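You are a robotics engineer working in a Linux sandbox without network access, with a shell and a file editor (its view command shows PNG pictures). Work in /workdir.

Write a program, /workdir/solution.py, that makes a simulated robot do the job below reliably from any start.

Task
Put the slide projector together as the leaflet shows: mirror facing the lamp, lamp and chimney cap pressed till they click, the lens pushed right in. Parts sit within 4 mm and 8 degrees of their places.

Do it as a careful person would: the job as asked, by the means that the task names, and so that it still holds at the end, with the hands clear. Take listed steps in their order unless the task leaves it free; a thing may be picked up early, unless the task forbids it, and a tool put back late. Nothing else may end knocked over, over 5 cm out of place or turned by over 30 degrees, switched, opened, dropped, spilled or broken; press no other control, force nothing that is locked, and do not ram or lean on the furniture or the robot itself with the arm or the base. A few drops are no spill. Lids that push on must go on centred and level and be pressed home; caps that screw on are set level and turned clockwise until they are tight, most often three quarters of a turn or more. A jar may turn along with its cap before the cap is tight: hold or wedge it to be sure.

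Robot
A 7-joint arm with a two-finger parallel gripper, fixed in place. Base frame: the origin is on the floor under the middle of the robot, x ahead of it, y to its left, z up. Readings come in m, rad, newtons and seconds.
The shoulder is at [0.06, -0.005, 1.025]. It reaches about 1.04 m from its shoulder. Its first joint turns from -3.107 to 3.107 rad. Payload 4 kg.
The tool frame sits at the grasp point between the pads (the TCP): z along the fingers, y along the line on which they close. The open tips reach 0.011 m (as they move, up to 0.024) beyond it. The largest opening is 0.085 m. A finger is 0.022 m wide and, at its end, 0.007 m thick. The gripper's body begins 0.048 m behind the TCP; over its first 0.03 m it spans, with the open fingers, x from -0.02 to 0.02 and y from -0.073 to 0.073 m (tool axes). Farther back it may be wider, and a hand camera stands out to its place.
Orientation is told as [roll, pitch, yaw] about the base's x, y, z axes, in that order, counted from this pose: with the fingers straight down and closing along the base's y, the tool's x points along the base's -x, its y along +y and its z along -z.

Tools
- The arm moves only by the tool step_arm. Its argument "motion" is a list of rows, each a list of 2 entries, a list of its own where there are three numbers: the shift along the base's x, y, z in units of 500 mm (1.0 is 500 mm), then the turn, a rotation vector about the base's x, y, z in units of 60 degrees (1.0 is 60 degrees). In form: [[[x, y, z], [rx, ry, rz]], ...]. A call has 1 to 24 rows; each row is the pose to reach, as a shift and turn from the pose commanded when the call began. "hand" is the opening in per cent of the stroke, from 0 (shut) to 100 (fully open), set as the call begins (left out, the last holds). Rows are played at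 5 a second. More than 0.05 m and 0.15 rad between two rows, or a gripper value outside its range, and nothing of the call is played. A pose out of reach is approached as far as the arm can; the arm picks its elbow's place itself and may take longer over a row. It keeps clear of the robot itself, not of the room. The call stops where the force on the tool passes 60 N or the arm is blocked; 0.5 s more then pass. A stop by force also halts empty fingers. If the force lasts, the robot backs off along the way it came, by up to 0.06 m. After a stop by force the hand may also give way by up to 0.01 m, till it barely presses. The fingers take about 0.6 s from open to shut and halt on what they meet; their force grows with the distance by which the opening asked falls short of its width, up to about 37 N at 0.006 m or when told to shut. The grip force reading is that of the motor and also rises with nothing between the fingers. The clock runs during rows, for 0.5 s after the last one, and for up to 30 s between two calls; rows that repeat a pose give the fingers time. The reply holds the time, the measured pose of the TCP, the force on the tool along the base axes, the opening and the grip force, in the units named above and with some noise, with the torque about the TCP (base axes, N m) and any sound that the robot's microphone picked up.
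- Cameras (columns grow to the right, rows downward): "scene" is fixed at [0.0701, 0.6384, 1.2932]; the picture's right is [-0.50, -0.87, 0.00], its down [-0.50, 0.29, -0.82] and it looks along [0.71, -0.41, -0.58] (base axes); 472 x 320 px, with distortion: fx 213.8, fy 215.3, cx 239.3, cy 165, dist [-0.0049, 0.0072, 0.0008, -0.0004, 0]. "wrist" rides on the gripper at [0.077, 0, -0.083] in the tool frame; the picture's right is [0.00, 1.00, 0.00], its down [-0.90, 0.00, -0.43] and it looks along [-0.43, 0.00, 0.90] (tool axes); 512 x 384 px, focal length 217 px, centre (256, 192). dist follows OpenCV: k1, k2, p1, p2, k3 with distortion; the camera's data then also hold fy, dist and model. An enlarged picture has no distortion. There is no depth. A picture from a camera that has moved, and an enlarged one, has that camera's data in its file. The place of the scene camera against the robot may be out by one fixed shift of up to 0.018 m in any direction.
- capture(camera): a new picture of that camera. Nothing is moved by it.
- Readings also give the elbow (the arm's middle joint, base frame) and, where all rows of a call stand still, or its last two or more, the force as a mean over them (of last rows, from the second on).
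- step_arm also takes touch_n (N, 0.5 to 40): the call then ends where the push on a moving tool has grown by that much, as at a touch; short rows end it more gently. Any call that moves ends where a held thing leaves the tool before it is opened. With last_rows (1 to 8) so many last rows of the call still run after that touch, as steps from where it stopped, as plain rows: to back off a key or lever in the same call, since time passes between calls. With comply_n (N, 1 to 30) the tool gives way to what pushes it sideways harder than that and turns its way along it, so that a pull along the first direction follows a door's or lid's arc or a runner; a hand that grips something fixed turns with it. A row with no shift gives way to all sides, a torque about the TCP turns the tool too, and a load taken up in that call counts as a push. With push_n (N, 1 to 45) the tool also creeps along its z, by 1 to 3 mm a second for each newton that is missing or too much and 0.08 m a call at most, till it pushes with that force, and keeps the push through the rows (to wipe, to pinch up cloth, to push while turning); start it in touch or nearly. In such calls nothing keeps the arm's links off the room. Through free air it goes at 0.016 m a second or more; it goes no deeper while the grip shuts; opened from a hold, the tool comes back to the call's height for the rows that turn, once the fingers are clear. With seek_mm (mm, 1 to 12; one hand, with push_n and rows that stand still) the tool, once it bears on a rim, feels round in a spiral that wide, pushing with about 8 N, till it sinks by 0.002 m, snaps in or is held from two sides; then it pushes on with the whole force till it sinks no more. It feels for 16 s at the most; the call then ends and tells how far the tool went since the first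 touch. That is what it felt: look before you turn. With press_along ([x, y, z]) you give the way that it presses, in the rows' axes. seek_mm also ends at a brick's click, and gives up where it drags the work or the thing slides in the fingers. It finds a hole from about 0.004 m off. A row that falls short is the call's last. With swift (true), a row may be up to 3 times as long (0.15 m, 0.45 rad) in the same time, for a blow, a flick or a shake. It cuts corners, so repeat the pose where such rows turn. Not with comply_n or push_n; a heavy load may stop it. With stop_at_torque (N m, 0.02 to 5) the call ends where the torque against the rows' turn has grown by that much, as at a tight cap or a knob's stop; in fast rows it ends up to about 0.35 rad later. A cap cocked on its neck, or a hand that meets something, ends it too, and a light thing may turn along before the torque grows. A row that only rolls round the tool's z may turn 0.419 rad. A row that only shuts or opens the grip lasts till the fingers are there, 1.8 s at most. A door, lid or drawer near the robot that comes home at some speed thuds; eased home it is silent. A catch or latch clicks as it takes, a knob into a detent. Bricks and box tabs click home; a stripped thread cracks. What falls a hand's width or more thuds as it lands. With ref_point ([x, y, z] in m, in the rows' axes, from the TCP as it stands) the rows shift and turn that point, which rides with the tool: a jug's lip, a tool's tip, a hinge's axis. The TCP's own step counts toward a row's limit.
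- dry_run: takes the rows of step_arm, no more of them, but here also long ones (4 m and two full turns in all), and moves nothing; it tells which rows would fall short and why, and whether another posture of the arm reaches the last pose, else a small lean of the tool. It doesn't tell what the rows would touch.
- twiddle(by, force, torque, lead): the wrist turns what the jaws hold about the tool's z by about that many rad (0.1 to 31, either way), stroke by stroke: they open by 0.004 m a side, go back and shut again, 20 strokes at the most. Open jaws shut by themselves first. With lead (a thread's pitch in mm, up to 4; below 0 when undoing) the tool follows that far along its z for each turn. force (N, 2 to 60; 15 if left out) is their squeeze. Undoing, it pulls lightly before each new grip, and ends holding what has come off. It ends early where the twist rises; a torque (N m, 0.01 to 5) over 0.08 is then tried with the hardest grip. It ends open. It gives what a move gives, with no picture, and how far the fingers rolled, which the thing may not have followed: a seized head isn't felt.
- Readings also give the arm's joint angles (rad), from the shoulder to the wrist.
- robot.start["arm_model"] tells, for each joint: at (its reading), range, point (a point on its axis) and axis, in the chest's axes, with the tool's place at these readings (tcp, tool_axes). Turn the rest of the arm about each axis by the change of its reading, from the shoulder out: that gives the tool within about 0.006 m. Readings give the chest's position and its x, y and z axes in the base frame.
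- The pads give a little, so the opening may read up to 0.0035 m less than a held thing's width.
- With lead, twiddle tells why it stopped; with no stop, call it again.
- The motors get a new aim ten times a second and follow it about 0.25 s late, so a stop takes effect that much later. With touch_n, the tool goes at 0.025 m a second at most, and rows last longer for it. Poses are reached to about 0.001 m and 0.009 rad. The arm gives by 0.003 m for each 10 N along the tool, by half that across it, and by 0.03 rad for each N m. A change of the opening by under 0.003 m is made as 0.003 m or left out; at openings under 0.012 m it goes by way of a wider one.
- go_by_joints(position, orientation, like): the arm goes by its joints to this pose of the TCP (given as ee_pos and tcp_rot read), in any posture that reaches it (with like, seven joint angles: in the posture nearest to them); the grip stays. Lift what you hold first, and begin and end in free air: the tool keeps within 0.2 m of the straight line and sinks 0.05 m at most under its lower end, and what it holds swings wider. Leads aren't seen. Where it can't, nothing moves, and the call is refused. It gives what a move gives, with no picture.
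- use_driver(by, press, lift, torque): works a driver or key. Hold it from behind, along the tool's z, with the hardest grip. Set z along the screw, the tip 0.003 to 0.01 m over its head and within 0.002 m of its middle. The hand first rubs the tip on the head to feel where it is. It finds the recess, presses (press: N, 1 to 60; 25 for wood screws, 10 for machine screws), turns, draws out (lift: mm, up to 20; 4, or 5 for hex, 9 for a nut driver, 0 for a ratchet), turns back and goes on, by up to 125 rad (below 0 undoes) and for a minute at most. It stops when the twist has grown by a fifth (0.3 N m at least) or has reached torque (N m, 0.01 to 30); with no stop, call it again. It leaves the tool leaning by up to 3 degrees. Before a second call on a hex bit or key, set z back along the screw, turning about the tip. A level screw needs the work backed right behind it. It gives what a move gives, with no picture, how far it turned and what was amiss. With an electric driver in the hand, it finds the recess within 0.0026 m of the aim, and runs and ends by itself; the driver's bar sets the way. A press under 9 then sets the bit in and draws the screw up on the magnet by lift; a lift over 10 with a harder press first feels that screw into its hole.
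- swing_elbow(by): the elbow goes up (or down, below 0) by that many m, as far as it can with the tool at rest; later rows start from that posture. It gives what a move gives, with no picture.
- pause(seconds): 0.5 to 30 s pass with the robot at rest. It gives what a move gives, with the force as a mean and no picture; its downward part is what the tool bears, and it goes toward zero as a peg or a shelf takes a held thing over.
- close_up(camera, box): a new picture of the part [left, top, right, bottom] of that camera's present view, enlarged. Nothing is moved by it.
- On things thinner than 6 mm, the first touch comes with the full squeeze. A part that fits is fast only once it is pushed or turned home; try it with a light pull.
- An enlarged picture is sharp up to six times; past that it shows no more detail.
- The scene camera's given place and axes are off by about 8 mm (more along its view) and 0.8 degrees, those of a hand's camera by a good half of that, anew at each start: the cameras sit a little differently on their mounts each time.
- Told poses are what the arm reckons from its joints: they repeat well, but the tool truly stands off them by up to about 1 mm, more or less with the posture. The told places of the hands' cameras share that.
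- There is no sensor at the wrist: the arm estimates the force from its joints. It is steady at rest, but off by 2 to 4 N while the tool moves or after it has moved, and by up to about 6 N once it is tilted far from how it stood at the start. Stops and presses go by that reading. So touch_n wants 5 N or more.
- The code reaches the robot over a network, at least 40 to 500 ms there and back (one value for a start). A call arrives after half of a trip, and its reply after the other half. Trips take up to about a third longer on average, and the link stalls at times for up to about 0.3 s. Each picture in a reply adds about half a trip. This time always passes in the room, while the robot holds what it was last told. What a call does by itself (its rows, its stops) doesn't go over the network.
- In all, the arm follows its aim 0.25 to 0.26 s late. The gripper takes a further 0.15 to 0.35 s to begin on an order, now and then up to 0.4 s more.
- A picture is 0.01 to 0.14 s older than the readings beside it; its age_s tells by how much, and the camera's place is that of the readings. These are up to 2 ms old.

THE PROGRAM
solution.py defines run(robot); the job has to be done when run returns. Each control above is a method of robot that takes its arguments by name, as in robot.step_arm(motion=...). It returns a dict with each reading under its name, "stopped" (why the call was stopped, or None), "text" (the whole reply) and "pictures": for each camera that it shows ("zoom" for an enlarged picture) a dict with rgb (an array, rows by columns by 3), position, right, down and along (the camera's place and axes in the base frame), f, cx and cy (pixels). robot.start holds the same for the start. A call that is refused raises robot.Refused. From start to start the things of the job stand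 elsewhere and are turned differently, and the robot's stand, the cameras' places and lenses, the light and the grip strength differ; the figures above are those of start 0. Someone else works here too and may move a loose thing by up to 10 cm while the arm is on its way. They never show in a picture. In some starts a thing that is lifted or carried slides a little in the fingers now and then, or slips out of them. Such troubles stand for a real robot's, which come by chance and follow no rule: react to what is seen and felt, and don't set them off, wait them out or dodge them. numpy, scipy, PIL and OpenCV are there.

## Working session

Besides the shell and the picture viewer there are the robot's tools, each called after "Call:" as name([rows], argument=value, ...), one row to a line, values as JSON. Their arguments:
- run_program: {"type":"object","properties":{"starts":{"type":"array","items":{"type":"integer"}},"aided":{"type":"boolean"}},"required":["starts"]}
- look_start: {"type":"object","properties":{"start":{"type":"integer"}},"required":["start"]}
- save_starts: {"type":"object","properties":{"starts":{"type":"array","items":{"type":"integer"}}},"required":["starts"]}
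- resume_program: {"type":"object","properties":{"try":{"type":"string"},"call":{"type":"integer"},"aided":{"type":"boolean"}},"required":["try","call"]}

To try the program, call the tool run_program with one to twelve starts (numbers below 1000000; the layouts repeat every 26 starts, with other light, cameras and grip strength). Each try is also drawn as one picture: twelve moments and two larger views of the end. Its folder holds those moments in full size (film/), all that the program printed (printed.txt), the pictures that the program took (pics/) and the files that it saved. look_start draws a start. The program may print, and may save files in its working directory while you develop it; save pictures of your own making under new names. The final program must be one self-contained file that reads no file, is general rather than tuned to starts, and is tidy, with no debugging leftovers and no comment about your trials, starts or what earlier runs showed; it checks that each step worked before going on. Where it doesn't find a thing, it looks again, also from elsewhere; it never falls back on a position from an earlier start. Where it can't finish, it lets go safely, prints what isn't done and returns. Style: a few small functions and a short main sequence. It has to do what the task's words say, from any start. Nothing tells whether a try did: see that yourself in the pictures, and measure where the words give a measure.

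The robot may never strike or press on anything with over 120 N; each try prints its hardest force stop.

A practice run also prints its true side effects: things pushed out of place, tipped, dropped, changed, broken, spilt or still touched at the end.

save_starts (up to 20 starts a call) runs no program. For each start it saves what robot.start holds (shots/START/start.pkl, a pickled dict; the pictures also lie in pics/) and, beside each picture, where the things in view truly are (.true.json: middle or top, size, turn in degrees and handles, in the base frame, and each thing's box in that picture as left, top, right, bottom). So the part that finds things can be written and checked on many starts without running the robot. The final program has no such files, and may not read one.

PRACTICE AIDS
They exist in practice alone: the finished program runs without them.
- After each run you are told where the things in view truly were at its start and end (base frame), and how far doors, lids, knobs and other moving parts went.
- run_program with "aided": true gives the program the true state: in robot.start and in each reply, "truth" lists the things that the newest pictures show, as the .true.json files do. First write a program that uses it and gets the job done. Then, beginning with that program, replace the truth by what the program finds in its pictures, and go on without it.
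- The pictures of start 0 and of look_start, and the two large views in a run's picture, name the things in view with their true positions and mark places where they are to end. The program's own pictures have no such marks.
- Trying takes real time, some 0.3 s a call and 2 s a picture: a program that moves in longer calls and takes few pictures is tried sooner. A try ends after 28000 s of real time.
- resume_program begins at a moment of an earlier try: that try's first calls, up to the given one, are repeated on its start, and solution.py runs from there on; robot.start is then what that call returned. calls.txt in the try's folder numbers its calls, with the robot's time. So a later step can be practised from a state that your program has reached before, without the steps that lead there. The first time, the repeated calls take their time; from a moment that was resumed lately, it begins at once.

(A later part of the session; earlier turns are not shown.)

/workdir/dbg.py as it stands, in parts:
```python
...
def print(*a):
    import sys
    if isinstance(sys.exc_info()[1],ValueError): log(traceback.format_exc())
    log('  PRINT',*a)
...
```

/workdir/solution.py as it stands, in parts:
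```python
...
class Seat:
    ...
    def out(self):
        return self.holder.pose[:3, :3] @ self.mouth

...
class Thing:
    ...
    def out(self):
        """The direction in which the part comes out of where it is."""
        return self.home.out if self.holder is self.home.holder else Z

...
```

View /workdir/runs/063_start232/film.png

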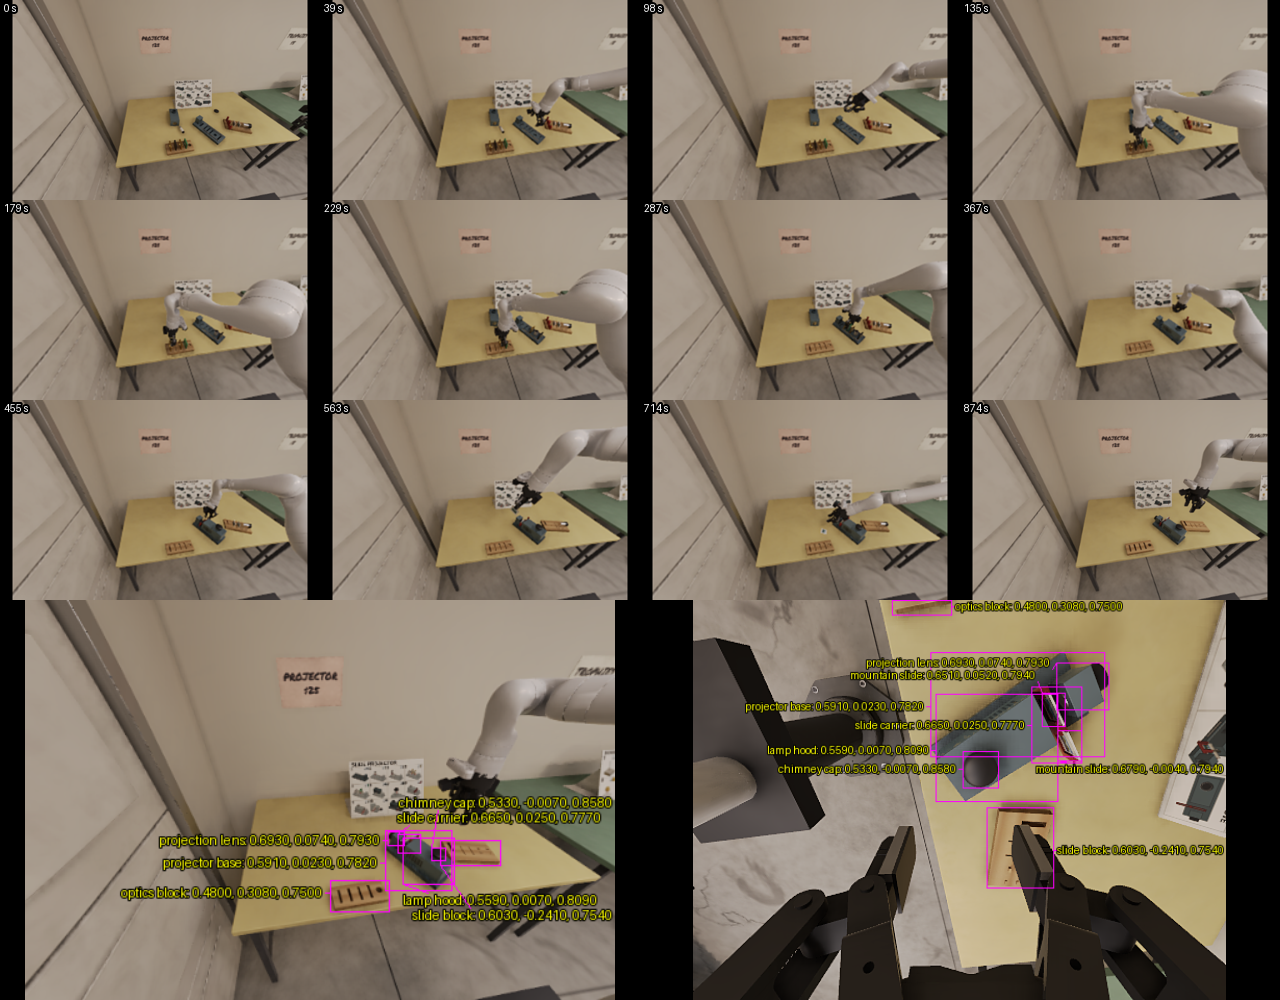

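View /workdir/m1.png

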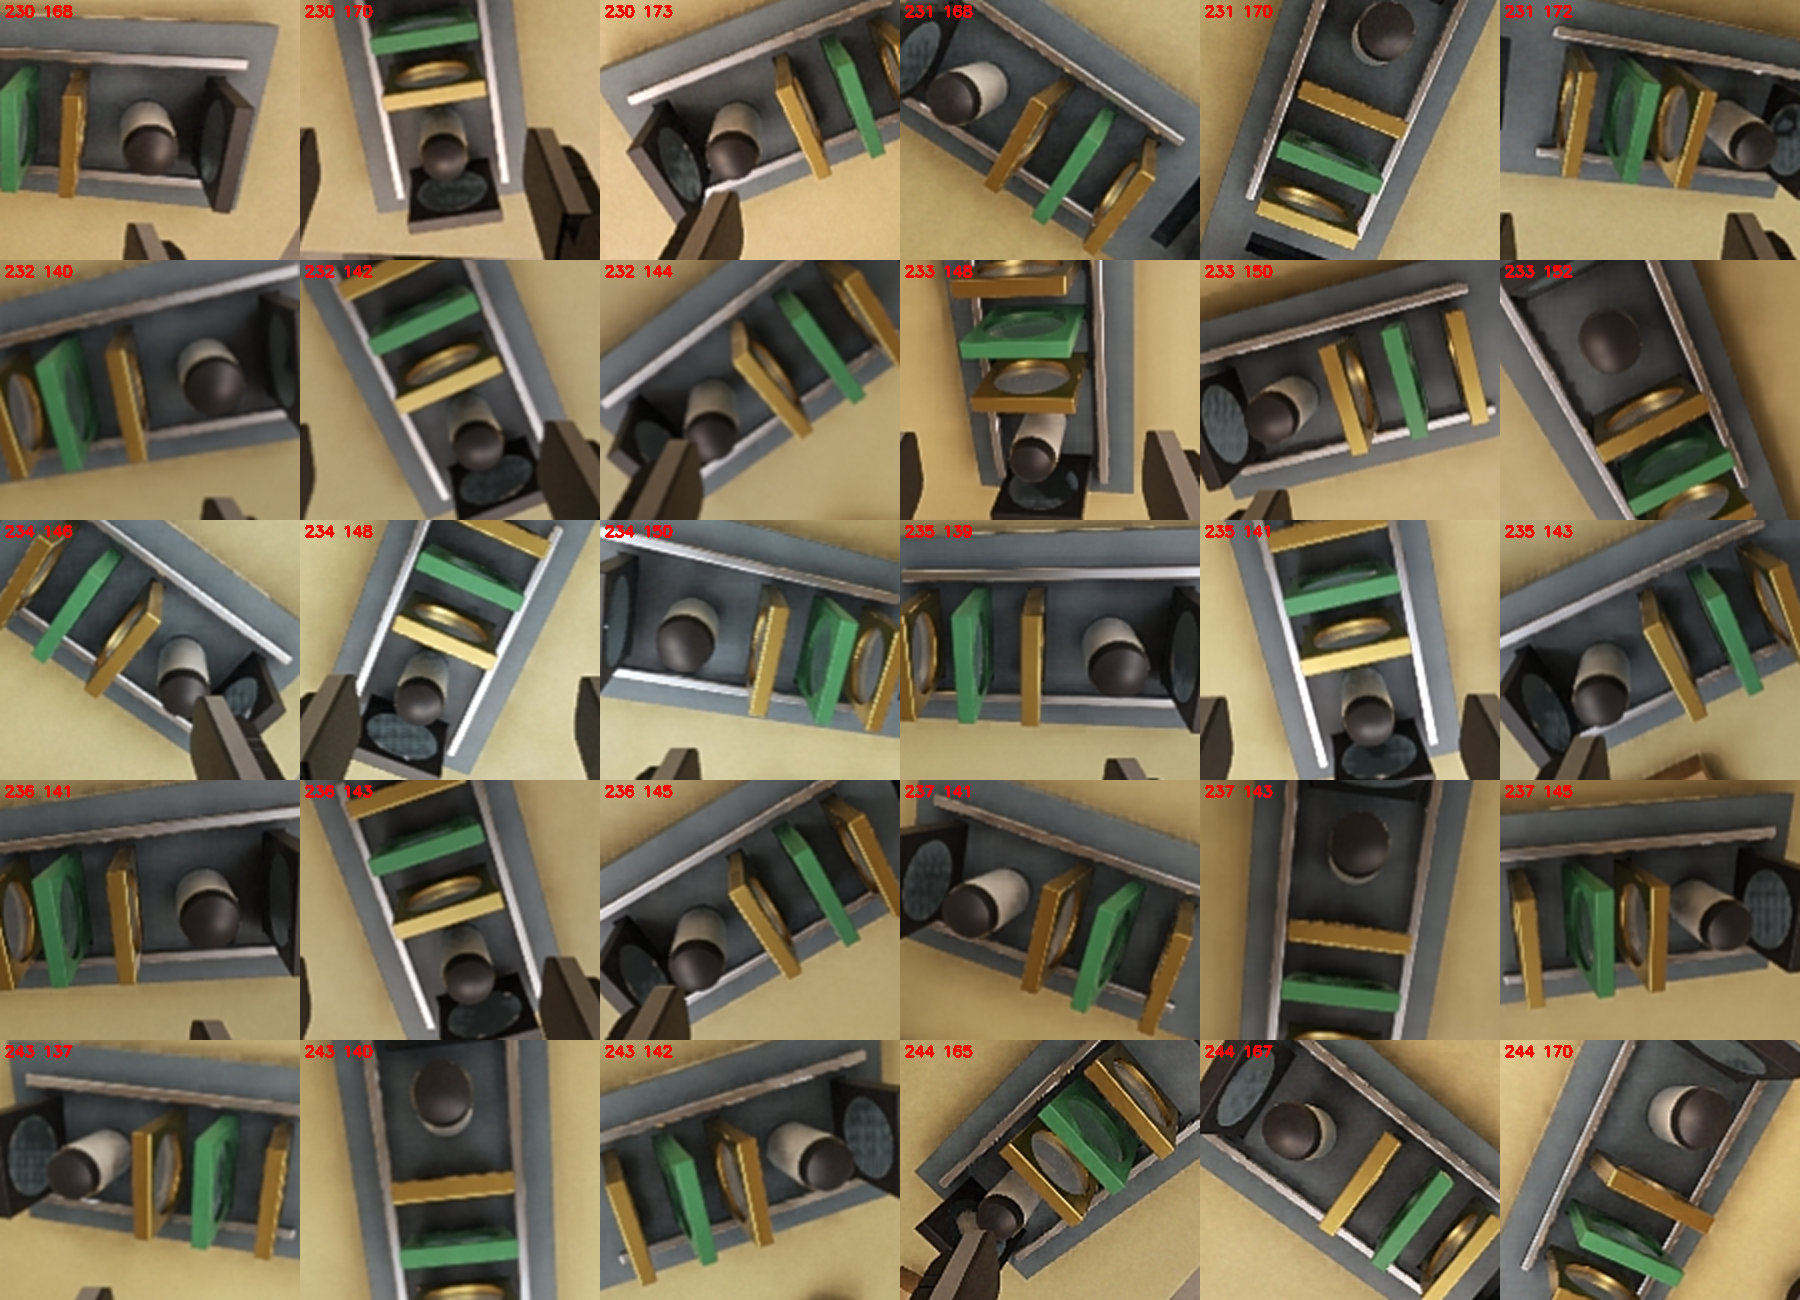

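```bash
cd /workdir && awk 'length>120' solution.py | wc -l; grep -n "open(\|truth\|pickle\|imwrite\|imread\|time.sleep\|print(" solution.py; grep -n "#" solution.py | grep -iv -- "-----" | cut -c1-150; sed -n 1,25p solution.py
```

```text
0
1766:                print(f"Trouble: {trouble}")
1804:    print(f"Not in place: {left}." if left else "The projector is put together.")
87:# The ranges of log(red / green), log(blue / green) and log(green), relative to the table top.
101:# A convex solid. Each row of its edges holds a point, the edge's direction there, the normals
102:# of the two faces that meet in it, and its kind: a box's edge, a rim, or a round side's contour.
223:DECK = 23.2  # the top of the projector's base
257:DOWN = pose(turn=np.diag([-1.0, 1.0, -1.0]))  # the tool with its fingers straight down
767:# The fingers close to this width round a point of the part, their tips so far past it. They close across
768:# the part's z or, with a roll of 90 degrees, along it. The cost tells against the grip.
770:WEAK = 2  # the cost of a grip that takes a part to a stopover, and home only if nothing else will
784:    fall: float = 0  # the last stretch, which the part goes by itself
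812:    crown: tuple = None  # where it is pressed, if it goes in from above
813:    force: float = 0  # the hardest push that it gets
814:    twins: tuple = (0,)  # the turns about its z that leave it as it was
815:    tipped: tuple = ()  # how it may end up in its home, if it is held far from its foot
816:    laden: tuple = ()  # its grips while another part sits on it, if they differ
817:    stands: tuple = ()  # the turns in which it may be stood on the table, though not steadily
822:    level: bool = True  # whether it stands or lies flat
823:    scope: float = 130  # how far from its last place it is sought first
1039:        sides = np.median([row[[0, -1]] for row in rows], 0)  # what juts out past them only looks like the table
1179:            toll = 0.1 if thing.holder is self.table else 0.35  # on each edge that should show
1209:# A way to hold a part: the tool's pose in the part's frame, and the width between the pads.
1360:STAGES = 5, 7, 8, 11  # after how many parts the work is looked over
1487:        if scene.leaflet.holder:  # its printed columns look alike, so it may lie farther along its length
1544:        flat = thing.middle[2] < TABLE + 3  # then the fingertips have to brush the table
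"""Assembles the slide projector, guided by the wrist camera.

Lengths are in mm, angles in rad, and poses are 4 x 4 matrices in the robot's base frame.
"""
from collections import namedtuple
from contextlib import suppress
from copy import copy
from dataclasses import dataclass, replace
from functools import lru_cache
from itertools import product
from types import SimpleNamespace

import cv2
import numpy as np
from numpy.linalg import inv, norm
from scipy.ndimage import map_coordinates
from scipy.spatial import ConvexHull
from scipy.spatial.transform import Rotation

X, Y, Z = np.eye(3)
DEG = np.pi / 180
RANDOM = np.random.default_rng(0)


class Trouble(Exception):
```

Call:
run_program(starts=[238,239,240,241,242,245])

```text
start 238: the program ran to its end; ended at 628 s after 259 calls; force stops 0; side effects: none; picture: runs/064_start238/film.png
truly, at the start (base frame, m): projector base middle [0.529, 0.025, 0.782], turned 150.0 degrees; lamp mirror middle [0.513, 0.425, 0.779], turned -124.0 degrees; condenser lens middle [0.534, 0.457, 0.779], turned -124.0 degrees; heat filter middle [0.47, 0.362, 0.779], turned -124.0 degrees; condenser lens middle [0.492, 0.394, 0.779], turned -124.0 degrees; lamp hood middle [0.646, 0.315, 0.785], turned 86.0 degrees; slide carrier middle [0.536, -0.204, 0.773], turned -119.0 degrees; mountain slide middle [0.523, -0.25, 0.769], turned -119.0 degrees; mountain slide middle [0.505, -0.283, 0.769], turned -119.0 degrees; projection lens middle [0.477, -0.333, 0.781], turned -119.0 degrees; projector lamp middle [0.488, 0.226, 0.752], turned 112.0 degrees; chimney cap middle [0.726, -0.048, 0.751], turned 163.0 degrees; optics block middle [0.494, 0.397, 0.75], turned -124.0 degrees
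truly, at the end (base frame, m): projector base middle [0.529, 0.025, 0.782], turned 150.0 degrees; heat filter middle [0.531, 0.024, 0.784], turned 150.0 degrees; condenser lens middle [0.506, 0.038, 0.784], turned 150.0 degrees; lamp hood middle [0.561, 0.007, 0.809], turned 150.0 degrees; slide carrier middle [0.488, 0.086, 0.777], turned 150.0 degrees; mountain slide middle [0.473, 0.059, 0.794], turned 150.0 degrees; mountain slide middle [0.504, 0.112, 0.794], turned 150.0 degrees; projection lens middle [0.431, 0.083, 0.793], turned 150.0 degrees; chimney cap middle [0.586, -0.008, 0.858], turned -129.0 degrees; slide block middle [0.508, -0.276, 0.754], turned -119.0 degrees
The projector is put together.

start 239: the program ran to its end; ended at 650 s after 258 calls; force stops 0; side effects: none; picture: runs/064_start239/film.png
truly, at the start (base frame, m): projector base middle [0.591, -0.012, 0.782], turned 10.0 degrees; lamp mirror middle [0.431, 0.354, 0.779], turned -87.0 degrees; condenser lens middle [0.429, 0.392, 0.779], turned -87.0 degrees; heat filter middle [0.436, 0.278, 0.779], turned -87.0 degrees; condenser lens middle [0.433, 0.316, 0.779], turned -87.0 degrees; lamp hood middle [0.651, 0.403, 0.785], turned -1.0 degrees; slide carrier middle [0.48, -0.203, 0.773], turned -90.0 degrees; mountain slide middle [0.491, -0.249, 0.769], turned -90.0 degrees; mountain slide middle [0.491, -0.287, 0.769], turned -90.0 degrees; projection lens middle [0.49, -0.344, 0.781], turned -90.0 degrees; projector lamp middle [0.551, 0.27, 0.753], turned 65.0 degrees; chimney cap middle [0.706, -0.163, 0.751], turned -97.0 degrees; optics block middle [0.433, 0.32, 0.75], turned -87.0 degrees
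truly, at the end (base frame, m): projector base middle [0.591, -0.013, 0.782], turned 10.0 degrees; heat filter middle [0.589, -0.014, 0.784], turned 11.0 degrees; condenser lens middle [0.617, -0.008, 0.784], turned 10.0 degrees; lamp hood middle [0.555, -0.019, 0.809], turned 10.0 degrees; slide carrier middle [0.661, -0.031, 0.777], turned 10.0 degrees; mountain slide middle [0.655, 0.0, 0.794], turned 10.0 degrees; mountain slide middle [0.666, -0.061, 0.794], turned 10.0 degrees; projection lens middle [0.703, 0.008, 0.793], turned 10.0 degrees; chimney cap middle [0.526, -0.024, 0.858], turned 171.0 degrees; slide block middle [0.491, -0.279, 0.754], turned -90.0 degrees
The projector is put together.

start 240: the program ran to its end; ended at 839 s after 356 calls; force stops 0; side effects: none; picture: runs/064_start240/film.png
truly, at the start (base frame, m): projector base middle [0.613, 0.039, 0.782], turned 123.0 degrees; lamp mirror middle [0.452, 0.335, 0.779], turned -100.0 degrees; condenser lens middle [0.458, 0.372, 0.779], turned -100.0 degrees; heat filter middle [0.438, 0.26, 0.779], turned -100.0 degrees; condenser lens middle [0.445, 0.297, 0.779], turned -100.0 degrees; lamp hood middle [0.85, 0.333, 0.785], turned -126.0 degrees; slide carrier middle [0.468, -0.208, 0.773], turned -85.0 degrees; mountain slide middle [0.483, -0.252, 0.769], turned -85.0 degrees; mountain slide middle [0.487, -0.29, 0.769], turned -85.0 degrees; projection lens middle [0.492, -0.347, 0.781], turned -85.0 degrees; projector lamp middle [0.617, 0.276, 0.753], turned 153.0 degrees; chimney cap middle [0.619, -0.253, 0.751], turned 138.0 degrees; optics block middle [0.446, 0.301, 0.75], turned -100.0 degrees
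truly, at the end (base frame, m): projector base middle [0.613, 0.039, 0.782], turned 123.0 degrees; heat filter middle [0.615, 0.037, 0.784], turned 123.0 degrees; condenser lens middle [0.598, 0.06, 0.784], turned 123.0 degrees; lamp hood middle [0.632, 0.008, 0.809], turned 123.0 degrees; slide carrier middle [0.603, 0.112, 0.777], turned 123.0 degrees; mountain slide middle [0.578, 0.094, 0.794], turned 123.0 degrees; mountain slide middle [0.629, 0.128, 0.794], turned 123.0 degrees; projection lens middle [0.55, 0.134, 0.793], turned 123.0 degrees; chimney cap middle [0.648, -0.016, 0.858], turned 38.0 degrees; optics block middle [0.446, 0.301, 0.75], turned -100.0 degrees; projector leaflet middle [0.85, -0.069, 0.873], turned -92.0 degrees
Trouble: the hood is not where it was
The projector is put together.

start 241: the program ran to its end; ended at 686 s after 299 calls; force stops 0; side effects: none; picture: runs/064_start241/film.png
truly, at the start (base frame, m): projector base middle [0.577, 0.026, 0.782], turned -89.0 degrees; lamp mirror middle [0.521, 0.454, 0.779], turned -99.0 degrees; condenser lens middle [0.527, 0.492, 0.779], turned -99.0 degrees; heat filter middle [0.508, 0.379, 0.779], turned -99.0 degrees; condenser lens middle [0.514, 0.417, 0.779], turned -99.0 degrees; lamp hood middle [0.743, 0.182, 0.785], turned -20.0 degrees; slide carrier middle [0.537, -0.18, 0.773], turned -80.0 degrees; mountain slide middle [0.555, -0.223, 0.769], turned -80.0 degrees; mountain slide middle [0.562, -0.261, 0.769], turned -80.0 degrees; projection lens middle [0.572, -0.317, 0.781], turned -80.0 degrees; projector lamp middle [0.715, 0.316, 0.753], turned -155.0 degrees; chimney cap middle [0.716, -0.105, 0.751], turned 88.0 degrees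; slide block middle [0.56, -0.252, 0.754], turned -80.0 degrees
truly, at the end (base frame, m): projector base middle [0.577, 0.026, 0.782], turned -89.0 degrees; condenser lens middle [0.576, 0.0, 0.784], turned -90.0 degrees; lamp hood middle [0.576, 0.063, 0.809], turned -90.0 degrees; slide carrier middle [0.546, -0.04, 0.777], turned -89.0 degrees; mountain slide middle [0.577, -0.04, 0.794], turned -89.0 degrees; mountain slide middle [0.514, -0.04, 0.794], turned -90.0 degrees; projection lens middle [0.577, -0.089, 0.793], turned -91.0 degrees; chimney cap middle [0.576, 0.093, 0.858], turned -33.0 degrees; slide block middle [0.56, -0.252, 0.754], turned -80.0 degrees
Trouble: the arm stopped: stopped in row 6: the held thing left the tool; the commanded pose is now the measured one
The projector is put together.

start 242: the program ran to its end; ended at 568 s after 269 calls; force stops 0; side effects: none; picture: runs/064_start242/film.png
truly, at the start (base frame, m): projector base middle [0.713, 0.076, 0.782], turned -98.0 degrees; lamp mirror middle [0.571, 0.328, 0.779], turned -91.0 degrees; condenser lens middle [0.571, 0.366, 0.779], turned -91.0 degrees; heat filter middle [0.57, 0.252, 0.779], turned -91.0 degrees; condenser lens middle [0.57, 0.29, 0.779], turned -91.0 degrees; lamp hood middle [0.803, 0.343, 0.785], turned 52.0 degrees; slide carrier middle [0.579, -0.311, 0.773], turned -74.0 degrees; mountain slide middle [0.602, -0.352, 0.769], turned -74.0 degrees; mountain slide middle [0.613, -0.388, 0.769], turned -74.0 degrees; projection lens middle [0.629, -0.443, 0.781], turned -74.0 degrees; projector lamp middle [0.578, -0.017, 0.753], turned 134.0 degrees; chimney cap middle [0.741, -0.147, 0.751], turned -141.0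 degrees; slide block middle [0.61, -0.38, 0.754], turned -74.0 degrees
truly, at the end (base frame, m): projector base middle [0.713, 0.076, 0.782], turned -98.0 degrees; lamp hood middle [0.718, 0.113, 0.809], turned -98.0 degrees; slide carrier middle [0.674, 0.015, 0.777], turned -98.0 degrees; mountain slide middle [0.704, 0.011, 0.794], turned -98.0 degrees; mountain slide middle [0.643, 0.019, 0.794], turned -98.0 degrees; projection lens middle [0.697, -0.038, 0.793], turned -98.0 degrees; chimney cap middle [0.722, 0.142, 0.858], turned 40.0 degrees; optics block middle [0.571, 0.294, 0.75], turned -91.0 degrees
The projector is put together.

start 245: the program ran to its end; ended at 598 s after 277 calls; force stops 0; side effects: none; picture: runs/064_start245/film.png
truly, at the start (base frame, m): projector base middle [0.674, -0.033, 0.782], turned 152.0 degrees; lamp mirror middle [0.625, 0.255, 0.779], turned -93.0 degrees; condenser lens middle [0.627, 0.293, 0.779], turned -93.0 degrees; heat filter middle [0.622, 0.179, 0.779], turned -93.0 degrees; condenser lens middle [0.623, 0.217, 0.779], turned -93.0 degrees; lamp hood middle [0.837, 0.359, 0.785], turned 69.0 degrees; slide carrier middle [0.573, -0.208, 0.773], turned -71.0 degrees; mountain slide middle [0.598, -0.247, 0.769], turned -71.0 degrees; mountain slide middle [0.611, -0.283, 0.769], turned -71.0 degrees; projection lens middle [0.63, -0.337, 0.781], turned -71.0 degrees; projector lamp middle [0.744, 0.169, 0.753], turned 76.0 degrees; chimney cap middle [0.795, -0.231, 0.751], turned -75.0 degrees; optics block middle [0.624, 0.221, 0.75], turned -93.0 degrees
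truly, at the end (base frame, m): projector base middle [0.674, -0.033, 0.782], turned 152.0 degrees; heat filter middle [0.677, -0.034, 0.784], turned 152.0 degrees; condenser lens middle [0.651, -0.02, 0.784], turned 152.0 degrees; lamp hood middle [0.707, -0.05, 0.809], turned 152.0 degrees; slide carrier middle [0.631, 0.026, 0.777], turned 152.0 degrees; mountain slide middle [0.616, 0.0, 0.794], turned 152.0 degrees; mountain slide middle [0.645, 0.054, 0.794], turned 152.0 degrees; projection lens middle [0.573, 0.022, 0.793], turned 152.0 degrees; chimney cap middle [0.733, -0.064, 0.858], turned 0.0 degrees; optics block middle [0.624, 0.221, 0.75], turned -93.0 degrees; slide block middle [0.608, -0.275, 0.754], turned -71.0 degrees
The projector is put together.
```

```bash
cd /workdir && cmp solution.py runs/064_start245/solution.py && echo same_file && python3 - <<'EOF'
import numpy as np
E = {
238:((.529,.025,150),dict(hood=(.561,.007,.809,150),carrier=(.488,.086,.777,150),s1=(.473,.059,.794,150),s2=(.504,.112,.794,150),lens=(.431,.083,.793,150),cap=(.586,-.008,.858,None))),
239:((.591,-.013,10),dict(hood=(.555,-.019,.809,10),carrier=(.661,-.031,.777,10),s1=(.655,0,.794,10),s2=(.666,-.061,.794,10),lens=(.703,.008,.793,10),cap=(.526,-.024,.858,None))),
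240:((.613,.039,123),dict(hood=(.632,.008,.809,123),carrier=(.603,.112,.777,123),s1=(.578,.094,.794,123),s2=(.629,.128,.794,123),lens=(.55,.134,.793,123),cap=(.648,-.016,.858,None))),
241:((.577,.026,-89),dict(hood=(.576,.063,.809,-90),carrier=(.546,-.04,.777,-89),s1=(.577,-.04,.794,-89),s2=(.514,-.04,.794,-90),lens=(.577,-.089,.793,-91),cap=(.576,.093,.858,None))),
242:((.713,.076,-98),dict(hood=(.718,.113,.809,-98),carrier=(.674,.015,.777,-98),s1=(.704,.011,.794,-98),s2=(.643,.019,.794,-98),lens=(.697,-.038,.793,-98),cap=(.722,.142,.858,None))),
245:((.674,-.033,152),dict(hood=(.707,-.05,.809,152),carrier=(.631,.026,.777,152),s1=(.616,0,.794,152),s2=(.645,.054,.794,152),lens=(.573,.022,.793,152),cap=(.733,-.064,.858,None))),
}
W=dict(hood=(-36.5,0,809),carrier=(66,-31,777),s1=(66,0,794),s2=(66,-62,794),lens=(113.8,0,793),cap=(-66.1,0,858))
for s,((x,y,a),P) in E.items():
    c,n=np.cos(np.radians(a)),np.sin(np.radians(a)); out=[]
    for k,(px,py,pz,pa) in P.items():
        d=np.array([c*(px-x)+n*(py-y),-n*(px-x)+c*(py-y),pz])*1000-W[k]
        out.append(f"{k} {np.linalg.norm(d):.1f}mm"+("" if pa is None else f"/{pa-a}°"))
    print(s,*out,sep='  ')
EOF
python3 hid.py 064 238:.529,.025,150 239:.591,-.013,10 240:.613,.039,123 241:.577,.026,-89 242:.713,.076,-98 245:.674,-.033,152
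echo drops; grep -c "left the tool" runs/06[234]_*/printed.txt | grep -v ":0"; echo other; grep Trouble runs/06[234]_*/printed.txt | grep -v "left the tool"; grep -l "put together" runs/06[234]_*/printed.txt | wc -l
```

```text
same_file
238  hood 0.5mm/0°  carrier 1.3mm/0°  s1 1.5mm/0°  s2 1.2mm/0°  lens 1.2mm/0°  cap 0.2mm
239  hood 0.3mm/0°  carrier 1.1mm/0°  s1 1.8mm/0°  s2 1.8mm/0°  lens 1.2mm/0°  cap 0.5mm
240  hood 1.0mm/0°  carrier 0.8mm/0°  s1 1.0mm/0°  s2 0.1mm/0°  lens 1.1mm/0°  cap 1.1mm
241  hood 0.6mm/-1°  carrier 1.3mm/0°  s1 1.2mm/0°  s2 2.4mm/-1°  lens 2.3mm/-2°  cap 0.9mm
242  hood 0.9mm/0°  carrier 0.9mm/0°  s1 0.4mm/0°  s2 0.6mm/0°  lens 1.3mm/0°  cap 0.6mm
245  hood 0.8mm/0°  carrier 1.0mm/0°  s1 2.0mm/0°  s2 1.3mm/0°  lens 1.7mm/0°  cap 0.6mm
drops
runs/062_start222/printed.txt:3
runs/062_start225/printed.txt:1
runs/063_start232/printed.txt:1
runs/063_start233/printed.txt:1
runs/063_start243/printed.txt:2
runs/064_start241/printed.txt:1
other
runs/062_start227/printed.txt:Trouble: the front condenser does not go in
runs/063_start231/printed.txt:Trouble: the lamp is not where it was
runs/063_start232/printed.txt:Trouble: the slide block is not where it was
runs/063_start233/printed.txt:Trouble: the first slide is not between the fingers
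runs/063_start244/printed.txt:Trouble: the lamp is not where it was
runs/064_start240/printed.txt:Trouble: the hood is not where it was
26
```

View /workdir/m1.png

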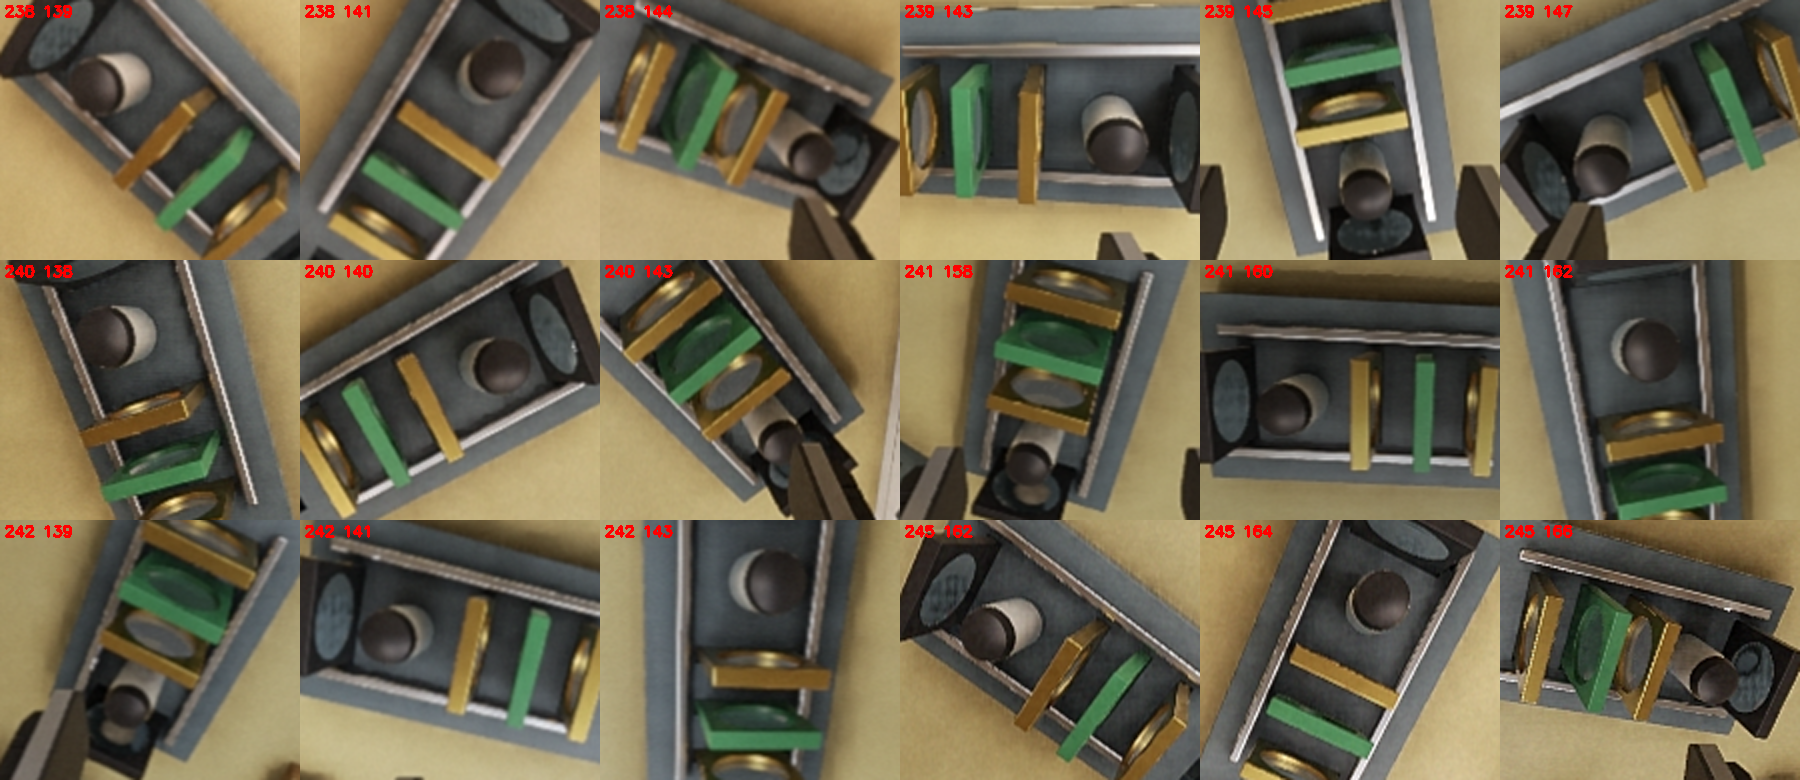

